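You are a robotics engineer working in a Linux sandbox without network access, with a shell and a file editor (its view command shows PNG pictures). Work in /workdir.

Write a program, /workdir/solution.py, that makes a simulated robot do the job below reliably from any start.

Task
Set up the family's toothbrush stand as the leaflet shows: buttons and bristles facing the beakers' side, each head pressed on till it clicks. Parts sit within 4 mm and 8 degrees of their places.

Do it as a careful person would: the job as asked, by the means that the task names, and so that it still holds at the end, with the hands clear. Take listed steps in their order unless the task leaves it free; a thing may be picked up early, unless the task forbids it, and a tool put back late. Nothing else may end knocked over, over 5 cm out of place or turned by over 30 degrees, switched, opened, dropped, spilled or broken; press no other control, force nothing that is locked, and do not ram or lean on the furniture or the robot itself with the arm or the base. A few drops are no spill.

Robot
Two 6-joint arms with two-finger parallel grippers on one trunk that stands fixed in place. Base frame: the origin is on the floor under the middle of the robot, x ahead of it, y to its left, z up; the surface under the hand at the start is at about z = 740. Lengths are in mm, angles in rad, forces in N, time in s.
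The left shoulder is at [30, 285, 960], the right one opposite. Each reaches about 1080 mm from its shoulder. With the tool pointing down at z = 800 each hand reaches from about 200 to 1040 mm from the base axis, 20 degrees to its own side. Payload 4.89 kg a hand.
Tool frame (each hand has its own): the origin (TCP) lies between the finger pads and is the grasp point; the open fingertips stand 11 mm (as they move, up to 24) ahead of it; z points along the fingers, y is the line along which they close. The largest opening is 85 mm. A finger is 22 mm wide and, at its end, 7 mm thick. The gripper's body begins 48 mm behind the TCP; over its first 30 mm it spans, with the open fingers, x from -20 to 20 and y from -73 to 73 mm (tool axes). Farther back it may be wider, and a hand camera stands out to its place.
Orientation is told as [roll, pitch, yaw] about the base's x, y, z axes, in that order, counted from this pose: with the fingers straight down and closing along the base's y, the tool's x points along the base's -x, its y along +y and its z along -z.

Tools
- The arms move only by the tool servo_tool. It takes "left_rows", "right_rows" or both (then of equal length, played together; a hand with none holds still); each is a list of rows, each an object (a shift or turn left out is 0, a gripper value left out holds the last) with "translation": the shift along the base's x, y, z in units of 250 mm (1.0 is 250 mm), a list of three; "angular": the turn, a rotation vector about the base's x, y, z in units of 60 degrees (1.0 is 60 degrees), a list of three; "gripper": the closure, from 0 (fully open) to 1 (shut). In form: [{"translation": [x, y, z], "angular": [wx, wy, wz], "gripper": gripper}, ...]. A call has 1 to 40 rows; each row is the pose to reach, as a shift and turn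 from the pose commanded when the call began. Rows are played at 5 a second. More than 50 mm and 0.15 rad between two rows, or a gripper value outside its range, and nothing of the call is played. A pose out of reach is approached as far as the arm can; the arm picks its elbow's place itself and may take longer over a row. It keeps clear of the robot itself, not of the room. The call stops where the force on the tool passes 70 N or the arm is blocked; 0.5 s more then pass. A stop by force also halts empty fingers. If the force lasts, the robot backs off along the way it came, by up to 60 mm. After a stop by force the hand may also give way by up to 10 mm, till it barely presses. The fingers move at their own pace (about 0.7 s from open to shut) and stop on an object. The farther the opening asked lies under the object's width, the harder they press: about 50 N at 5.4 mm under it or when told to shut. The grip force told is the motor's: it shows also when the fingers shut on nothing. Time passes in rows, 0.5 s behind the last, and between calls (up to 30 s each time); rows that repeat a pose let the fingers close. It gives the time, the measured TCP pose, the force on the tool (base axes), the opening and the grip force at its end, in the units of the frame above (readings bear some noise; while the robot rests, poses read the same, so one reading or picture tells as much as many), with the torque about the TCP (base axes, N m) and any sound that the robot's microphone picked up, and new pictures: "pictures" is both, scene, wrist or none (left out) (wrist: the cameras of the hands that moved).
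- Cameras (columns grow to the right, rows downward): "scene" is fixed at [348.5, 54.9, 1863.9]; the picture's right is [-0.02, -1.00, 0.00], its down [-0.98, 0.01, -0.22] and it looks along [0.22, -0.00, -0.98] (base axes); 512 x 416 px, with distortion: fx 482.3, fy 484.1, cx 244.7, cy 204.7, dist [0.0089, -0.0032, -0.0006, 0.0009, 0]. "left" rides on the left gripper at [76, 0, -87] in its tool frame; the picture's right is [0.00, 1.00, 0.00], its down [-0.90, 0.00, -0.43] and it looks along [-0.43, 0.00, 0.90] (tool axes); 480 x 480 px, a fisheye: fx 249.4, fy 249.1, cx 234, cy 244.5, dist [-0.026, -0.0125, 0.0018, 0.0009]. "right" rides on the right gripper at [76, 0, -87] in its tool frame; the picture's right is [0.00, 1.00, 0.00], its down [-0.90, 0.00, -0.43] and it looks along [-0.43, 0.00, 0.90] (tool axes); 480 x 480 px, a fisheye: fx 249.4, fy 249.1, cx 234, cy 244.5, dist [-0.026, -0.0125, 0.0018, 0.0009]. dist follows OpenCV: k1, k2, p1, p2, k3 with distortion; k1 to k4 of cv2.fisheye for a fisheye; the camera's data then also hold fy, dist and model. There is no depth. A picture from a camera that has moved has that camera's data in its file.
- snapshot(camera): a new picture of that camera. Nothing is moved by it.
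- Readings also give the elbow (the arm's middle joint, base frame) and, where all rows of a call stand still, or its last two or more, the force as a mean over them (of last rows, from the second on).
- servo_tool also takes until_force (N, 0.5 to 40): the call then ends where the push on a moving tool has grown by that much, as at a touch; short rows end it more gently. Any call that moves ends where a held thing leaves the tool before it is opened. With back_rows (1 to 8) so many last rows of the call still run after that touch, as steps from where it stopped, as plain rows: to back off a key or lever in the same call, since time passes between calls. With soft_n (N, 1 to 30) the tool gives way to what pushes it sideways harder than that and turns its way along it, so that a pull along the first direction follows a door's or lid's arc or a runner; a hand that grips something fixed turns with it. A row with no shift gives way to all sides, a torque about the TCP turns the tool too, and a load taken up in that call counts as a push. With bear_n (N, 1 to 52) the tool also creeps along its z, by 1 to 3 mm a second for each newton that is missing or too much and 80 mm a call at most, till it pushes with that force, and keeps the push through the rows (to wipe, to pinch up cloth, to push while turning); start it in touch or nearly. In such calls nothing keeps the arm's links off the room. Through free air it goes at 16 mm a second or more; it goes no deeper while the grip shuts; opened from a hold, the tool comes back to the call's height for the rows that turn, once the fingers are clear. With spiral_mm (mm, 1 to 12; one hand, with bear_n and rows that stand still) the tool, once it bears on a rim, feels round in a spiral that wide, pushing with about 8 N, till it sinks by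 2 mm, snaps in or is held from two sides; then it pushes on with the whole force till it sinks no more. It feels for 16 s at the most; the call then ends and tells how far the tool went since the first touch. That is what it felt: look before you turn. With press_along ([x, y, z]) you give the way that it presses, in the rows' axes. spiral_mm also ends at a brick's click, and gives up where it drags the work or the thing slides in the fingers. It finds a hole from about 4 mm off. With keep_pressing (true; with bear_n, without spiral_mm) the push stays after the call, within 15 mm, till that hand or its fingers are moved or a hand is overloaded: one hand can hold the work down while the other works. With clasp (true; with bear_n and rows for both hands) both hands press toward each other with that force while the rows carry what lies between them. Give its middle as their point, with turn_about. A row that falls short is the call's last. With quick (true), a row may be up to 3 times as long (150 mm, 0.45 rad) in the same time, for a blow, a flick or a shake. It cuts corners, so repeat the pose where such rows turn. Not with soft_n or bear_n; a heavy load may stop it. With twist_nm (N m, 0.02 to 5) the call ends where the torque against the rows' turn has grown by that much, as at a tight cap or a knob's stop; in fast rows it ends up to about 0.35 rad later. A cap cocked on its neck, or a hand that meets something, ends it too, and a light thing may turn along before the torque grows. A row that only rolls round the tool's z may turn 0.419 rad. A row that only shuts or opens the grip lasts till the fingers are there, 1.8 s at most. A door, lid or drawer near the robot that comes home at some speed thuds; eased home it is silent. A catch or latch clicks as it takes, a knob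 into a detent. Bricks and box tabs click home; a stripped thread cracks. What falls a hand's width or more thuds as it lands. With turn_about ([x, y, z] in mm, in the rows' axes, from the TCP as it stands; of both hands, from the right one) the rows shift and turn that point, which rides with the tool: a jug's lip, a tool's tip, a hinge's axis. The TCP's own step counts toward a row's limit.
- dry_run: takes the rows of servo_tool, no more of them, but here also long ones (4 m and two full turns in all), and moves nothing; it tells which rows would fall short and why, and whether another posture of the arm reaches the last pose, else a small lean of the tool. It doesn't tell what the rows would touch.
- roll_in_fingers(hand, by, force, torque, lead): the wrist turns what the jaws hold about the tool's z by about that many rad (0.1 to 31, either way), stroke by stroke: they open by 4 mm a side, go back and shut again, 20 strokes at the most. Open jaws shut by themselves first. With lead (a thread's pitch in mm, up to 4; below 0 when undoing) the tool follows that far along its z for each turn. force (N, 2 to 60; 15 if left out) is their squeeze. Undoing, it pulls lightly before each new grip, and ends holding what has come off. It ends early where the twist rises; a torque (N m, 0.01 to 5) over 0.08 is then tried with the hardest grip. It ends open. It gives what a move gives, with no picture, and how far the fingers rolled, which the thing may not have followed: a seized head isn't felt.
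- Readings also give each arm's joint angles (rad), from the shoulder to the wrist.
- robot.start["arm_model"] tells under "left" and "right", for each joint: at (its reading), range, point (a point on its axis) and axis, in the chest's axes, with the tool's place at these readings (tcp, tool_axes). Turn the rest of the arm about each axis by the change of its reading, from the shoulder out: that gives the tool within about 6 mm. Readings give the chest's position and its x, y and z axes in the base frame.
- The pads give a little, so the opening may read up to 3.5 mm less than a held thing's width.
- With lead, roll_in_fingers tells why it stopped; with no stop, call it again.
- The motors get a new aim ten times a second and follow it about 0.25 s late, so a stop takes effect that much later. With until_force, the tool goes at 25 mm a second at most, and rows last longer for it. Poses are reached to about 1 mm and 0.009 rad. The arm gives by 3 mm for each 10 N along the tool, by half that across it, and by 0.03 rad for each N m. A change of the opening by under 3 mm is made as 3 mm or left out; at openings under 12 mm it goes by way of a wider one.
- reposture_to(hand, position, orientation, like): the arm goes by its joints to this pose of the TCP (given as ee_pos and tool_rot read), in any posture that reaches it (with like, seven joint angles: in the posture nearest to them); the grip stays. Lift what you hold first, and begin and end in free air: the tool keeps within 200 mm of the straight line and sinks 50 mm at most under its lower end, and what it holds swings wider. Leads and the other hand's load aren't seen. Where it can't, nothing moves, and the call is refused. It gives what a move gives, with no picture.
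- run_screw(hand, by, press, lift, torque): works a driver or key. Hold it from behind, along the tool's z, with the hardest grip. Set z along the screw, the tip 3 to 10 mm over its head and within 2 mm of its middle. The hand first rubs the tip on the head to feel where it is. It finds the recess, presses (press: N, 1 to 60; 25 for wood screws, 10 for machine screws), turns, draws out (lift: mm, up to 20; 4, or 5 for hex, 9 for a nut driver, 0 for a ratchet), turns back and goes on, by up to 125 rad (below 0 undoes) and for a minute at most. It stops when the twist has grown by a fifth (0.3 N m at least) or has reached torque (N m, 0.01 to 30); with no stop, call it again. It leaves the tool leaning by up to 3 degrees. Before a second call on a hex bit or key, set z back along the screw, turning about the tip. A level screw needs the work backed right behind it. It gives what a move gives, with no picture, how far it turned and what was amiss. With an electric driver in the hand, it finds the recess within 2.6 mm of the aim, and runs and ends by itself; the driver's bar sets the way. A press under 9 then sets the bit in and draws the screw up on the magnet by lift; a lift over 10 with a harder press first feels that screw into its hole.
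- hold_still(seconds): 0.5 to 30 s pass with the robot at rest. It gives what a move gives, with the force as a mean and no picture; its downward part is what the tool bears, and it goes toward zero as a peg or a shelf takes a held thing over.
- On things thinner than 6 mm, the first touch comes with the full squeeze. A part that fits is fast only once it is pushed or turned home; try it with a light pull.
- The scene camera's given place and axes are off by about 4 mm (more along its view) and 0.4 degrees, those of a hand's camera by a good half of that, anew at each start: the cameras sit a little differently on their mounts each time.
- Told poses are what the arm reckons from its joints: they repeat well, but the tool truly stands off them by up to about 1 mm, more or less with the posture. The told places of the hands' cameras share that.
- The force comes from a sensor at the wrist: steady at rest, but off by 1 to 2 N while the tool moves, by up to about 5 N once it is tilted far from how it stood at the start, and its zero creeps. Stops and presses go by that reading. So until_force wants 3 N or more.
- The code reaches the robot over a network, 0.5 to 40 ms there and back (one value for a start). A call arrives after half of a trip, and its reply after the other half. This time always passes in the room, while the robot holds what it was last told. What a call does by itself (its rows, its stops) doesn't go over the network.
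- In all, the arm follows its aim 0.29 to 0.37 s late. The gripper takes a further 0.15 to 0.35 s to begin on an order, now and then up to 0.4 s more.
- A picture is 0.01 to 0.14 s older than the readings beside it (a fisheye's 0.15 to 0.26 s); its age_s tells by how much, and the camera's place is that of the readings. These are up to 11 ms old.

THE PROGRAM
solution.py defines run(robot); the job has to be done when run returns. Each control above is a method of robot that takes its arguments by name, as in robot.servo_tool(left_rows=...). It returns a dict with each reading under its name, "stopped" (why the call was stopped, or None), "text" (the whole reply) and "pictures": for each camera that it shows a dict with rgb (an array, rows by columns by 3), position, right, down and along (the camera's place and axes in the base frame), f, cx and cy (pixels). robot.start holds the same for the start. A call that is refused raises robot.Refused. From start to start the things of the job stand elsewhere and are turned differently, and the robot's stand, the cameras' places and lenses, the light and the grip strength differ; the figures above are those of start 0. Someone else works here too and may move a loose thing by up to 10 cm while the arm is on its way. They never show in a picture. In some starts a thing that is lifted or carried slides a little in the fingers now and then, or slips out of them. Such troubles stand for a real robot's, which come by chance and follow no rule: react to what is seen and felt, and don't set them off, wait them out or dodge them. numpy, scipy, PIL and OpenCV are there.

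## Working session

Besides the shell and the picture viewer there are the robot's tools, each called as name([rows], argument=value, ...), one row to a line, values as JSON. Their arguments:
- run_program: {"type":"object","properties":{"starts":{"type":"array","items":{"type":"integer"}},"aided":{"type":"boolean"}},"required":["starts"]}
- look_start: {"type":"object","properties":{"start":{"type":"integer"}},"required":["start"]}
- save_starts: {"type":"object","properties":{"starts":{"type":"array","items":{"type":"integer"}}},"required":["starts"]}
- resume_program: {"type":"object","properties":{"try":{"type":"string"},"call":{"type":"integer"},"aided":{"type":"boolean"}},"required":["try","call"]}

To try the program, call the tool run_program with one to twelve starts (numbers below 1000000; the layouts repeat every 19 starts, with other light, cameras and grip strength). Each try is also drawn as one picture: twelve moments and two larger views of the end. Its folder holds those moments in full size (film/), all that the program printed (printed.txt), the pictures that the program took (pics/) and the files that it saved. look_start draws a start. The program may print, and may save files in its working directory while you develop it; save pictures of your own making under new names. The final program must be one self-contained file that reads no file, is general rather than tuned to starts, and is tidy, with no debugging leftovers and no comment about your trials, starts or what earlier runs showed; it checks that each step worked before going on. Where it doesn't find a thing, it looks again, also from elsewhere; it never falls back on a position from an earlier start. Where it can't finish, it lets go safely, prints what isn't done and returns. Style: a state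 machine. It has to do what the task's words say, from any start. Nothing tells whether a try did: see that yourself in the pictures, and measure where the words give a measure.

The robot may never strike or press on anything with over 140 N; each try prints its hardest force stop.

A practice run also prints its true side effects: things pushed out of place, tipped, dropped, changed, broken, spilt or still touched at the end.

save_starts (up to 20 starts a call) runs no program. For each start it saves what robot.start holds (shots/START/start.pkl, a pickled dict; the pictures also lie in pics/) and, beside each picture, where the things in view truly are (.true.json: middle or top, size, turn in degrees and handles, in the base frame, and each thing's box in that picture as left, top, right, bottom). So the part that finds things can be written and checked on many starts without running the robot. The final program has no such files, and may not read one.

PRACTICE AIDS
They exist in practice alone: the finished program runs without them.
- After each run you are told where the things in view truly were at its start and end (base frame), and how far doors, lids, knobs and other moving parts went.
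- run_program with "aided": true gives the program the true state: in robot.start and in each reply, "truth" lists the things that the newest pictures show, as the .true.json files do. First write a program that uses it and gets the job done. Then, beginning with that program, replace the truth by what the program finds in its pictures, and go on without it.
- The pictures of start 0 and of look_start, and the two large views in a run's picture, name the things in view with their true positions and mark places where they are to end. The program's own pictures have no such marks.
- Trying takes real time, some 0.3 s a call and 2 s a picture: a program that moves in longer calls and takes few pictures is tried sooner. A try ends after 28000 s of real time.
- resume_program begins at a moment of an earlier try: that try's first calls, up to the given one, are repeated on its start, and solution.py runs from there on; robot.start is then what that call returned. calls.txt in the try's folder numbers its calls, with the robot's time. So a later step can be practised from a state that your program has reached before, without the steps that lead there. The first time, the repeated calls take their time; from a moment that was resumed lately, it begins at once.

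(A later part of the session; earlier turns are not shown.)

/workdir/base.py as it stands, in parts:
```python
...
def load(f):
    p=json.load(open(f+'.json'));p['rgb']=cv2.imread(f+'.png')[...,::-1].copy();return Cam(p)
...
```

```bash
cd /workdir && cat fit1.py && cat tr.py && cat ortho.py && cat mont.py && cat t1.py && ls runs runs/009_start0 && ls runs/009_start0/pics | head -100
```

```text
from base import *
from scipy.optimize import least_squares
import glob,copy
np.set_printoptions(precision=3,suppress=True,linewidth=200)
MOUNT=np.array([[0,1,0],[-.9026,0,-.4305],[-.4305,0,.9026]])
def rect(cx,cy,w,h,m=2,st=3):
    P=[];N=[]
    for n,L,o in (((1,0),h,w),((-1,0),h,w),((0,1),w,h),((0,-1),w,h)):
        n=np.array(n,float);t=np.array([-n[1],n[0]])
        k=st
        for s in np.linspace(-L/2+m,L/2-m,k): P.append([cx,cy]+n*o/2+t*s);N.append(n)
    return np.array(P),np.array(N)
def circ(cx,cy,d,k):
    a=np.arange(k)*2*np.pi/k;n=np.c_[np.cos(a),np.sin(a)];return [cx,cy]+n*d/2,n
names='W H sx0 sx1 sx2 sy sw sh tx ty td bx0 bx1 by bd dy dd hx hy hw hh'.split()
s0=np.array([290,136,-108,-46,16,39,29,25,100,39,29,-104,-28,-30,51,18,10,88,-29,76,42.])
def model(s):
    W,H,a,b,c,sy,sw,sh,tx,ty,td,b0,b1,by,bd,dy,dd,hx,hy,hw,hh=s
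    L=[];p,n=rect(0,0,W,H,8,24);L.append((p,-n))
    for x in (a,b,c): L+= [rect(x,sy,sw,sh,3,6),circ(x,dy,dd,12)]
    L+=[circ(tx,ty,td,24),circ(b0,by,bd,32),circ(b1,by,bd,32),rect(hx,hy,hw,hh,4,8)]
    return np.vstack([l[0] for l in L]),np.vstack([l[1] for l in L])
def moved(c,m):
    d=copy.copy(c);Rt=c.R.T@MOUNT
    d.p=c.p+Rt@m[:3];d.R=Rot.from_rotvec(m[3:6]/200).as_matrix()@c.R
    if len(m)>6: d.fx=c.fx+m[6];d.fy=c.fy+m[7];d.cx=c.cx+m[8];d.cy=c.cy+m[9];d.d=c.d+[m[10]/100,0,0,0]
    return d
def edges(g,uv,n,r):
    t=np.arange(-r-1,r+1.01,.25)
    q=(uv[:,None]+n[:,None]*t[None,:,None]).astype(np.float32)
    p=cv2.remap(g,q[...,0],q[...,1],cv2.INTER_CUBIC)
    d=p[:,8:]-p[:,:-8];d=cv2.GaussianBlur(d,(5,1),1)
    k=np.clip(d.argmax(1),1,d.shape[1]-2);i=np.arange(len(k))
    a,b,c=d[i,k-1],d[i,k],d[i,k+1]
    off=t[k+4]+.25*np.clip(.5*(a-c)/(a-2*b+c-1e-6),-1,1)
    return off,b
if __name__=='__main__':
  cams=[load(f[:-4]) for f in sorted(glob.glob('runs/005_start0/pics/*left.png'))[:13]]
  G=[c.rgb.min(2).astype(np.float32) for c in cams]
  for nm in (6,11):
    x=np.r_[612,58,770,np.radians(129.3),np.zeros(nm),0,s0[2:]]
    def world(x):
        P,N=model(np.r_[290,136,x[5+nm:]]);R=Rz(x[3])[:,:2]
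        return x[:3]+P@R.T,N@R.T
    for r in (6,4,2,1.5,1.5):
        P,N=world(x);obs=[]
        for c,g in zip(cams,G):
            d=moved(c,x[4:4+nm]);uv=d.proj(P);T=np.cross(N,[0,0,1]);t=d.proj(P+T*.5)-uv;n=np.c_[t[:,1],-t[:,0]];n/=np.linalg.norm(n,axis=1)[:,None]
            n*=np.sign(((d.proj(P+N*.5)-uv)*n).sum(1))[:,None]
            off,b=edges(g,uv,n,r)
            ok=(b>25)&(uv[:,1]<275)&(np.hypot(*(uv-[234,244]).T)<235)&(abs(off)<r-.2)
            obs.append((ok,(uv+n*off[:,None])[ok],n[ok]))
        def res(x,split=False):
            P,N=world(x)
            o=[((moved(c,x[4:4+nm]).proj(P[ok])-q)*n).sum(1)-x[4+nm] for c,(ok,q,n) in zip(cams,obs)]
            return o if split else np.concatenate(o)
        x=least_squares(res,x,loss='soft_l1',f_scale=.3).x
    print(x[:3],np.degrees(x[3]),'mount',x[4:4+nm],'bias',x[4+nm]);print(dict(zip(names[2:],x[5+nm:].round(2).tolist())))
    print([round(float(np.median(abs(o))*1.48),2) for o in res(x,1)])
    for c,(ok,q,n) in zip(cams,obs):
        def r1(y):
            z=x.copy();z[:4]+=y;P,N=world(z);return ((moved(c,x[4:4+nm]).proj(P[ok])-q)*n).sum(1)-x[4+nm]
        s=least_squares(r1,np.zeros(4),loss='soft_l1',f_scale=.3);print(s.x*[1,1,1,57.3],round(np.median(abs(s.fun))*1.48,2),end=' | ')
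    print()
import json,pickle,numpy as np
def truth(s):
    T={}
    for c in ('scene','left','right'):
        for t in json.load(open(f'shots/{s}/pics/000_{c}.true.json'))['things']:
            T[(t['name'],tuple(t['centre']))]=t
    return sorted(T.values(),key=lambda t:t['name'])
if __name__=='__main__':
  for s in range(19):
    st=pickle.load(open(f'shots/{s}/start.pkl','rb'))
    print('==',s,st['left_ee_pos'],st['left_tool_rot'],st['right_ee_pos'],st['right_tool_rot'],st['pictures']['scene']['position'],st['chest position'])
    print('; '.join(f"{t['name'].replace('toothbrush ','').replace('marker ','').replace('rinsing ','').replace('toothpaste ','')} {int(t['centre'][0])},{int(t['centre'][1])},{int(t['foot_top_z'][0])}@{int(t['yaw'])}" for t in truth(s)))
from base import *
from mont import mont
def plane(c,o,u,v,ur,vr,res,grid=10):
    a,b=np.meshgrid(np.arange(ur[0],ur[1],res),np.arange(vr[1],vr[0],-res))
    uv=c.proj(np.array(o)+a[...,None]*np.array(u)+b[...,None]*np.array(v)).astype(np.float32)
    im=cv2.remap(np.ascontiguousarray(c.rgb[...,::-1]),uv[...,0],uv[...,1],cv2.INTER_CUBIC)
    if grid:
        for x in np.arange(np.ceil(ur[0]/grid)*grid,ur[1],grid):
            for y in np.arange(np.ceil(vr[0]/grid)*grid,vr[1],grid):
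                cv2.circle(im,(int(round((x-ur[0])/res)),int(round((vr[1]-y)/res))),1,(0,255,255) if x and y else (0,0,255),-1)
        for x in np.arange(np.ceil(ur[0]/grid/2)*grid*2,ur[1],grid*2): cv2.putText(im,'%d'%x,(int((x-ur[0])/res)-8,12),0,.4,(0,255,0))
        for y in np.arange(np.ceil(vr[0]/grid)*grid,vr[1],grid): cv2.putText(im,'%d'%y,(0,int((vr[1]-y)/res)+4),0,.4,(0,255,0))
    return im
def ax(d): return Rz(np.radians(d))
import sys,cv2,numpy as np
def mont(ims,cols,out,s=1):
    h=max(i.shape[0] for i in ims);w=max(i.shape[1] for i in ims)
    rows=(len(ims)+cols-1)//cols
    M=np.zeros((rows*h,cols*w,3),np.uint8)
    for k,i in enumerate(ims):
        if i.ndim==2: i=cv2.cvtColor(i,cv2.COLOR_GRAY2BGR)
        M[k//cols*h:k//cols*h+i.shape[0],k%cols*w:k%cols*w+i.shape[1]]=i
    if s!=1: M=cv2.resize(M,None,fx=s,fy=s,interpolation=cv2.INTER_CUBIC)
    cv2.imwrite(out,M)
if __name__=='__main__':
    mont([cv2.imread(f) for f in sys.argv[4:]],int(sys.argv[2]),sys.argv[1],float(sys.argv[3]))
def run(robot):
    np.set_printoptions(precision=1,suppress=True,linewidth=200)
    L=Arm(robot,'left');Q=Arm(robot,'right')
    S=np.array([612.29,58.17,0]);sy=np.radians(129.41)
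    W=lambda x,y,z:S+Rz(sy)@[x,y,z]
    tool=lambda d:Rz(np.radians(d))@DOWN
    def say(t,A=L):
        o=A.o;extra=[l[:150] for l in o['text'].split('\n') if not l.startswith(('left','right','chest','t:','pic','stopped in'))]
        print(t,Rz(-sy)@(A.p-S),'F',Rz(-sy)@A.F,'gap',A.gap,o[A.h+'_grip_force'],extra or '','STOP' if o['stopped'] else '')
    def tru(n):
        o=robot.snapshot(camera='scene')
        print([(t['name'][-9:],(Rz(-sy)@(t['centre']-S)).round(1).tolist(),t['yaw'],t['tilt'],t['foot_top_z']) for t in o['truth'] if any(k in t['name'] for k in n) and np.linalg.norm((t['centre']-S)[:2])<160])
    def watch(P,yaw=70,dist=170,elev=12,pitch=50):
        R=Rz(np.radians(yaw))@Ry(np.radians(-pitch))@DOWN
        d=Rz(np.radians(yaw))@np.array([np.cos(np.radians(elev)),0,-np.sin(np.radians(elev))])
        Q.go(np.array(P)-d*dist-R@CAM_AT,R,hold=2)
    def pick(p,yaw,op,g=0,hi=1060,A=L,snap=False):
        A.go([A.p[0],A.p[1],hi]);A.go([p[0],p[1],hi],tool(yaw),g=1-op/85,hold=2)
        if snap: A.go([p[0],p[1],p[2]+60],hold=2);A.snap()
        A.go(p,hold=2);A.go(g=1-g/85,hold=5);say('grip',A)
        if snap:A.snap()
        A.go([p[0],p[1],hi],hold=2);say('lift',A)
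        if snap:A.snap()
    def lower(z,f=8,t='lower',A=L):
        A.go([A.p[0],A.p[1],z],until_force=f,step=5,hold=0);say(t,A)
    def release(op,hi=1060,A=L):
        A.go(g=1-op/85,hold=4);A.go(A.p+[0,0,50]);A.snap();A.go([A.p[0],A.p[1],hi])
    def offs(x,y,z0,z1,yaw,tests):
        for dx,dy,a in tests:
            L.go(W(x+dx,y+dy,z0),tool(yaw+a),hold=2);lower(z1,6,f'off {dx} {dy} {a}');L.go([L.p[0],L.p[1],z0])
        L.go(W(x,y,z0),tool(yaw),hold=2)
    L.go([640,120,1050],tool(-20));watch([640,120,1160],dist=330,pitch=75,elev=0);Q.snap()
    L.go([640,120,1050],tool(70));Q.snap();L.go(g=.7,hold=4);Q.snap()
    Q.go([500,-480,1120],tool(0))
    L.go(W(30,0,900),tool(-50.6),g=1,hold=4)
    for x,y in ((30,0),(88,-30),(30,-100)):
        L.go(W(x,y,815),hold=1);lower(755,5,'touch');L.go(L.p+[0,0,50])
    pick([751,493,856],-9,50)
    Y=-140.59
    L.go(W(-105,38,1060),tool(Y))
    offs(-105,38,895,875,Y,[(1.5,0,0),(0,1.5,0),(0,0,5),(-2.5,0,0),(0,-2.5,0)])
    lower(850);release(50);tru(['pink','stand'])
    pick([734,-137,765],-60,36,hi=1000)
    L.go(W(-105,38,1000),tool(-20))
    offs(-105,38,936,920,-20,[(1.5,0,0),(0,1.5,0),(-2.5,0,0),(0,-2.5,0)])
    lower(890);release(30,hi=1000)
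    pick([672+3*.96,-148-3*.28,806],-16,30,hi=1020)
    L.go(W(-105,38,1020),tool(Y))
    offs(-105,38,965,950,Y,[(1.5,0,0),(0,1.5,0),(-2.5,0,0),(0,-2.5,0)])
    lower(920)
    for k in range(7):
        L.take(robot.servo_tool(left_rows=[dict(translation=[0,0,-2/250])]*2));say('press')
    L.go(L.p+[0,0,6]);say('back')
    release(30);tru(['pink','head'])
    pick([695,267,770],13,45)
    L.go(W(-105,34.5,1060),tool(Y))
    offs(-105,34.5,992,972,Y,[(1.5,0,0),(0,1.5,0),(0,-1.5,0),(-2.5,0,0),(0,0,8)])
    lower(950);release(40);tru(['pink','head'])
    pick([659+3*.96,-192-3*.28,806],-16,30,hi=1040)
    L.go(W(70,-25,1040),tool(Y));L.go(W(70,-25,840),hold=2);L.snap()
    lower(800)
    for k in range(4):
        L.take(robot.servo_tool(left_rows=[dict(translation=[0,0,-2/250])]*2));say('press')
    L.go(L.p+[0,0,3]);say('back')
    release(30);tru(['head'])
    pick([499,-159,812],-126,65,g=37,snap=True)
    L.go(W(88,-30,1060),tool(-50.59));L.go(W(88,-30,915),hold=2);L.snap();L.go(W(88,-30,852),hold=2);L.snap()
    lower(820);release(60);tru(['hood','head'])
    pick([548,429,816],0,80,g=51,snap=True)
    L.go(W(-28,-30,1060),tool(Y));L.go(W(-28,-30,856),hold=2);L.snap()
    lower(810);release(66);tru(['beaker'])
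    L.go([560,420,1100],tool(0))
    Q.go([534,-300,1060])
    pick([534,-300,866],-10,50,g=0,snap=True,A=Q)
    Q.go(W(100,38,1060),tool(-50.59),hold=1);Q.go(W(100,38,905),hold=2);Q.snap()
    lower(860,A=Q);release(40,A=Q);tru(['tube','stand'])
    Q.go([500,-480,1120],tool(0))
runs:
002_start3
003_start0
004_start0
005_start0
006_start0
007_start0
008_start0
009_start0

runs/009_start0:
calls.txt
film
film.png
pics
printed.txt
solution.py
000_left.json
000_left.png
000_right.json
000_right.png
000_scene.json
000_scene.png
004_right.json
004_right.png
006_right.json
006_right.png
009_right.json
009_right.png
056_left.json
056_left.png
059_scene.json
059_scene.png
088_left.json
088_left.png
125_left.json
125_left.png
128_scene.json
128_scene.png
158_left.json
158_left.png
160_scene.json
160_scene.png
169_left.json
169_left.png
179_left.json
179_left.png
181_scene.json
181_scene.png
185_left.json
185_left.png
188_left.json
188_left.png
190_left.json
190_left.png
194_left.json
194_left.png
196_left.json
196_left.png
200_left.json
200_left.png
202_scene.json
202_scene.png
206_left.json
206_left.png
209_left.json
209_left.png
211_left.json
211_left.png
215_left.json
215_left.png
219_left.json
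219_left.png
221_scene.json
221_scene.png
227_right.json
227_right.png
230_right.json
230_right.png
233_right.json
233_right.png
236_right.json
236_right.png
240_right.json
240_right.png
242_scene.json
242_scene.png
```

View /workdir/start0/pics/000_scene.png

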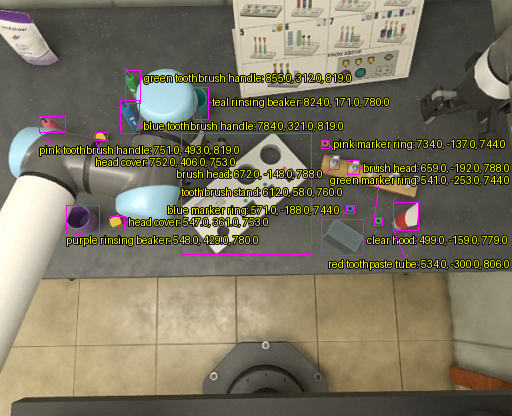

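```bash
cd /workdir && cat runs/009_start0/printed.txt | cut -c1-260 && python -c "
import json
print(json.dumps(json.load(open('shots/0/pics/000_scene.true.json')))[:1800])
import pickle
s=pickle.load(open('shots/0/start.pkl','rb'));print(s.keys());print(s['text'][:1500]);print({k:(v if k!='rgb' else v.shape) for k,v in s['pictures']['left'].items()})
"; ls runs/005_start0/pics | grep png | tr '\n' ' '; ls runs/008_start0/pics | grep png | tr '\n' ' '
```

```text
touch [ 30.2  -0.1 793.6] F [-0.1  0.3  1.1] gap 0.0 39.9  STOP
touch [ 87.3 -29.9 786.7] F [-0.7 -0.4  0.7] gap 0.0 40.3  STOP
touch [  29.7 -100.4  763.5] F [0.1 0.7 1. ] gap 0.0 40.4  STOP
grip [ 247.7 -383.6  856.2] F [-0.  -0.2  0.4] gap 27.2 49.7  
lift [ 247.8 -383.4 1059.7] F [-0.1 -0.  -1.7] gap 27.2 49.7  
off 1.5 0 0 [-104.1   37.6  874.6] F [-1.   0.  -0.9] gap 27.2 49.3  
off 0 1.5 0 [-104.7   38.5  875.3] F [-0.7 -0.5 -1. ] gap 27.2 49.7  
off 0 0 5 [-105.5   38.2  875.3] F [-0.5  0.4 -0.2] gap 27.2 50.1  
off -2.5 0 0 [-107.    38.2  885.8] F [-0.6 -0.1  1.5] gap 27.2 49.7  STOP
off 0 -2.5 0 [-105.3   35.5  874.9] F [-0.5  0.2 -0.5] gap 27.2 49.6  
lower [-105.9   37.6  864.2] F [-1.3 -0.5  0.7] gap 27.2 49.6  STOP
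[('ush stand', [0.1, 0.3, 760.0], 129.0, 0, [740.0, 781.0]), ('sh handle', [-105.3, 39.0, 827.0], 129.0, 0, [748.0, 907.0])]
grip [-227.6   29.9  765.7] F [-0.1  0.3  0.3] gap 16.7 49.8  
lift [-227.6   29.6  999.7] F [-0.7  0.6 -0.2] gap 16.7 49.4  
off 1.5 0 0 [-103.5   38.8  919.6] F [-0.6  0.1  0.3] gap 16.7 49.8  
off 0 1.5 0 [-104.1   39.1  920.6] F [-0.5  0.  -0.1] gap 16.7 49.4  
off -2.5 0 0 [-107.6   38.7  920.2] F [-0.6 -0.1  0.2] gap 16.7 49.6  
off 0 -2.5 0 [-105.3   35.1  932.4] F [-0.1  0.1  1.2] gap 16.7 49.8  STOP
lower [-105.4   38.   903.4] F [-0.4  0.3  1.3] gap 16.7 50.1  STOP
grip [-199.4   82.7  806.3] F [-0.5 -0.2  0.6] gap 13.1 49.6  
lift [-199.8   83.4 1020.3] F [-0.5  0.4  0.2] gap 13.1 49.4  
off 1.5 0 0 [-104.3   38.2  952.6] F [-1.   0.4  6.2] gap 13.1 49.5  
off 0 1.5 0 [-105.1   38.6  952.6] F [-0.4  0.2  1.2] gap 12.8 50.1  STOP
off -2.5 0 0 [-107.2   38.   952.9] F [-0.2  0.1  0.9] gap 12.8 49.3  STOP
off 0 -2.5 0 [-105.4   35.8  952.8] F [-0.6  0.4  1.3] gap 12.8 49.5  STOP
lower [-105.    38.   950.9] F [-0.1 -0.  -1.2] gap 12.8 50.2  STOP
press [-105.2   38.3  949.7] F [-0.5  0.4 -1. ] gap 12.8 49.9  
press [-105.2   38.   947. ] F [-0.7  0.4 -0.6] gap 12.8 49.3  
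press [-105.2   38.   946.9] F [-0.8  0.6  2.6] gap 12.8 49.6  
press [-105.3   38.1  946.3] F [-0.4 -0.   6.3] gap 12.8 49.8  
press [-105.5   38.1  945.8] F [-0.1  0.6  9.9] gap 13.1 49.4  
press [-105.8   38.2  945.5] F [ 0.4  0.3 12. ] gap 13.1 49.1  
press [-105.4   37.4  944.8] F [-0.1  1.5 15.5] gap 13.1 49.3  
back [-105.3   38.   944.8] F [-1.   0.5  3.1] gap 12.8 49.8  
[('sh handle', [-105.3, 39.0, 827.0], 129.0, 0, [748.0, 907.0]), ('rker ring', [-105.3, 39.0, 883.0], 180.0, 0, [878.0, 887.0]), ('rush head', [-105.7, 35.5, 927.0], 129.0, 0, [893.0, 961.0])]
grip [ 109.6 -196.5  769.9] F [-0.4  0.1  0.3] gap 20.9 50.2  
lift [ 108.7 -196.1 1060.3] F [ 0.   0.5 -0.3] gap 20.9 50.0  
off 1.5 0 0 [-103.6   34.5  990.2] F [-0.7  0.3  0.8] gap 20.9 50.0  STOP
off 0 1.5 0 [-104.7   36.   990.3] F [-0.4  1.   0.4] gap 20.9 49.5  STOP
off 0 -1.5 0 [-105.2   32.9  990.1] F [-0.4  0.9  1.1] gap 20.9 50.0  STOP
off -2.5 0 0 [-107.5   34.6  990.3] F [-0.   0.3  0.7] gap 20.9 49.7  STOP
off 0 0 8 [-105.5   34.5  990.1] F [-0.4  0.5  0.3] gap 20.9 49.6  STOP
lower [-105.2   34.6  990.1] F [-0.3  0.5  1.6] gap 20.9 49.9  STOP
[('sh handle', [-106.0, 38.3, 828.0], 129.0, 0, [748.0, 907.0]), ('rker ring', [-105.3, 39.0, 883.0], 179.0, 0, [878.0, 887.0]), ('ead cover', [-64.0, 95.7, 753.0], -154.0, 180, [740.0, 767.0]), ('rush head', [-105.4, 32.6, 927.0], 128.0, 5, [891.0, 962.0])]
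grip [-225.8  120.7  806.4] F [-0.3  0.5  0.6] gap 13.1 49.6  
lift [-224.6  121.1 1039.7] F [-0.7  0.9  0. ] gap 13.1 49.8  
lower [ 70.  -24.7 826.2] F [-0.5  0.7 -6.2] gap 12.8 49.7  STOP
press [ 69.9 -24.9 826.2] F [-0.4  1.  -3.2] gap 12.8 49.7  
press [ 69.8 -24.9 826.2] F [-0.3  1.1  3.1] gap 12.8 49.7  
press [ 69.8 -24.9 826.2] F [0.8 1.7 7.3] gap 13.1 49.7  
press [ 70.  -25.3 823.5] F [0.1 1.5 6.4] gap 13.1 49.1  
back [ 69.9 -25.2 823.5] F [-0.8  0.6  0.4] gap 12.8 49.5  
[('ead cover', [-64.0, 95.7, 753.0], -154.0, 180, [740.0, 767.0]), ('rush head', [-105.4, 32.6, 927.0], 128.0, 5, [891.0, 962.0]), ('rush head', [69.6, -28.4, 805.0], 130.0, 0, [771.0, 840.0])]
grip [-95.5 225.6 812.1] F [-0.2  0.3  1. ] gap 40.0 22.5  
lift [ -96.   225.1 1059.8] F [-0.4  0.5 -0.9] gap 40.0 22.3  
lower [ 87.6 -30.5 840.4] F [-0.7  1.  -0.3] gap 40.0 22.2  STOP
[('ead cover', [-64.0, 95.7, 753.0], -154.0, 180, [740.0, 767.0]), ('lear hood', [87.0, -30.9, 805.0], 130.0, 6, [763.0, 848.0]), ('rush head', [-105.4, 32.6, 927.0], 128.0, 5, [891.0, 962.0]), ('rush head', [69.6, -28.4, 805.0], 130.0, 0, [771.0, 840.0])]
grip [ 326.6 -186.   816.5] F [-0.5  0.5  0.6] gap 52.0 2.4  
lift [ 327.4 -185.5 1059.5] F [-0.3  0.6 -0.2] gap 52.0 3.0  
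lower [-28.  -30.2 809.7] F [-1.3  0.7  0.4] gap 51.1 0.0  
[('ng beaker', [-28.8, -31.6, 788.0], -66.0, 0, [748.0, 828.0])]
grip [-226.3  288.   866.1] F [ 0.1  0.1 -0.3] gap 8.8 49.8  
lift [-227.3  287.9 1060. ] F [ 0.1 -0.6 -1.9] gap 8.8 50.1  
lower [100.2  37.3 874.1] F [ 0.1 -0.3  0.2] gap 8.8 50.2  STOP
[('ush stand', [-0.6, -0.4, 760.0], 129.0, 0, [740.0, 781.0]), ('aste tube', [99.3, 39.2, 814.0], -50.0, 0, [748.0, 880.0])]
{"time_s": 0.0, "things": [{"name": "toothbrush stand", "centre": [612.0, 58.0, 760.0], "size": [290.0, 136.0, 41.0], "yaw": 129.0, "tilt": 0, "foot_top_z": [740.0, 781.0], "box": [181, 133, 311, 254]}, {"name": "pink toothbrush handle", "centre": [751.0, 493.0, 819.0], "size": [28.0, 24.0, 159.0], "yaw": -99.0, "tilt": 0, "foot_top_z": [740.0, 899.0], "box": [39, 116, 65, 132]}, {"name": "pink marker ring", "centre": [734.0, -137.0, 744.0], "size": [16.0, 16.0, 9.0], "yaw": 141.0, "tilt": 0, "foot_top_z": [740.0, 749.0], "box": [321, 140, 329, 148]}, {"name": "head cover", "centre": [547.0, 361.0, 753.0], "size": [21.0, 24.0, 27.0], "yaw": 25.0, "tilt": 0, "foot_top_z": [740.0, 767.0], "box": [109, 216, 124, 229]}, {"name": "blue toothbrush handle", "centre": [784.0, 321.0, 819.0], "size": [28.0, 24.0, 159.0], "yaw": -64.0, "tilt": 0, "foot_top_z": [740.0, 899.0], "box": [120, 100, 139, 133]}, {"name": "blue marker ring", "centre": [571.0, -188.0, 744.0], "size": [16.0, 16.0, 9.0], "yaw": -80.0, "tilt": 0, "foot_top_z": [740.0, 749.0], "box": [346, 205, 354, 213]}, {"name": "head cover", "centre": [695.0, 267.0, 753.0], "size": [21.0, 24.0, 27.0], "yaw": -77.0, "tilt": 0, "foot_top_z": [740.0, 767.0]}, {"name": "green toothbrush handle", "centre": [855.0, 312.0, 819.0], "size": [28.0, 24.0, 159.0], "yaw": -106.0, "tilt": 0, "foot_top_z": [740.0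, 899.0], "box": [125, 70, 140, 103]}, {"name": "green marker ring", "centre": [541.0, -253.0, 744.0], "size": [16.0, 16.0, 9.0], "yaw": 99.0, "tilt": 0, "foot_top_z": [740.0, 749.0], "box": [374, 217, 382, 225]}, {"name": "head cover", "centre": [752.0, 406.0, 753.0], "size": [21.0, 24.0, 27.0], "yaw": 123.0, "tilt": 0, "foot_top_z": [740.0, 767.0], "box": [95, 132, 107, 140]}, {"name": "purple rinsing beaker", "centre": [548.0,
dict_keys(['stopped', 'text', 't', 'left_ee_pos', 'left_tool_rot', 'left_contact_force', 'left_torque', 'left_finger_gap', 'left_grip_force', 'left_joint angles', 'left_elbow', 'right_ee_pos', 'right_tool_rot', 'right_contact_force', 'right_torque', 'right_finger_gap', 'right_grip_force', 'right_joint angles', 'right_elbow', 'chest position', 'chest axes', 'pictures', 'arm_model'])
t: 0.0
left_ee_pos: [615.0, 159.5, 1001.3]
left_tool_rot: [0.0, -0.002, -0.002]
left_contact_force: [0.0, 0.0, 0.0]
left_torque: [0.0, 0.0, 0.0]
left_finger_gap: 85.1
left_grip_force: 0.1
left_joint angles: [0.218, 0.3, 0.0, 1.588, 1.89, 1.571, 0.218]
left_elbow: [180.9, 386.2, 1365.9]
right_ee_pos: [664.3, -307.5, 1076.7]
right_tool_rot: [-0.002, 0.0, 0.0]
right_contact_force: [0.0, 0.0, 0.0]
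right_torque: [0.0, 0.0, 0.0]
right_finger_gap: 85.1
right_grip_force: 0.1
right_joint angles: [-0.035, 0.265, 0.0, 1.436, 1.702, 1.573, -0.035]
right_elbow: [171.9, -416.9, 1370.0]
chest position: [-0.1, -0.0, 959.8]
chest axes: [[1.0, -0.0002, 0.0], [0.0002, 1.0, 0.0], [0.0, 0.0, 1.0]]
{'position': array([ 538.8,  159.6, 1088.4]), 'right': array([1.5e-03, 1.0e+00, 8.0e-04]), 'down': array([ 0.9021, -0.0017,  0.4314]), 'along': array([ 4.314e-01,  1.000e-04, -9.021e-01]), 'f': 249.4, 'cx': 234.0, 'cy': 244.5, 'fy': 249.1, 'dist': array([-0.026 , -0.0125,  0.0018,  0.0009]), 'model': 'fisheye', 'age_s': 0.167, 'rgb': (480, 480, 3)}
000_left.png 000_right.png 000_scene.png 015_left.png 017_left.png 020_left.png 022_left.png 025_left.png 027_left.png 030_left.png 032_left.png 035_left.png 037_left.png 040_left.png 042_left.png 046_left.png 048_left.png 052_left.png 056_left.png 061_right.png 065_right.png 069_right.png 072_right.png 075_right.png 077_right.png 080_right.png 000_left.png 000_right.png 000_scene.png 006_left.png 008_left.png 011_left.png 013_left.png 019_right.png 021_right.png 025_right.png 032_left.png 035_left.png 037_left.png 039_left.png 042_scene.png 047_left.png 049_left.png 051_left.png 054_left.png 059_right.png 061_right.png 065_right.png 072_left.png 074_left.png 077_left.png 079_left.png 081_scene.png 085_left.png 088_left.png 090_left.png 092_left.png 097_right.png 100_right.png 103_right.png 110_left.png 114_left.png 117_left.png 119_left.png 121_scene.png 126_left.png 128_left.png 130_left.png 132_left.png 137_right.png 139_right.png 143_right.png 149_left.png 151_left.png 153_left.png 155_left.png 157_scene.png 
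```

```bash
cd /workdir && P=runs/008_start0/pics; python mont.py v/a.png 4 1 $P/006_left.png $P/008_left.png $P/011_left.png $P/013_left.png $P/032_left.png $P/035_left.png $P/037_left.png $P/039_left.png $P/047_left.png $P/049_left.png $P/051_left.png $P/054_left.png; python mont.py v/b.png 4 1 $P/072_left.png $P/074_left.png $P/085_left.png $P/088_left.png $P/090_left.png $P/092_left.png $P/110_left.png $P/114_left.png $P/126_left.png $P/130_left.png $P/132_left.png $P/149_left.png
```

```text
(no output)
```

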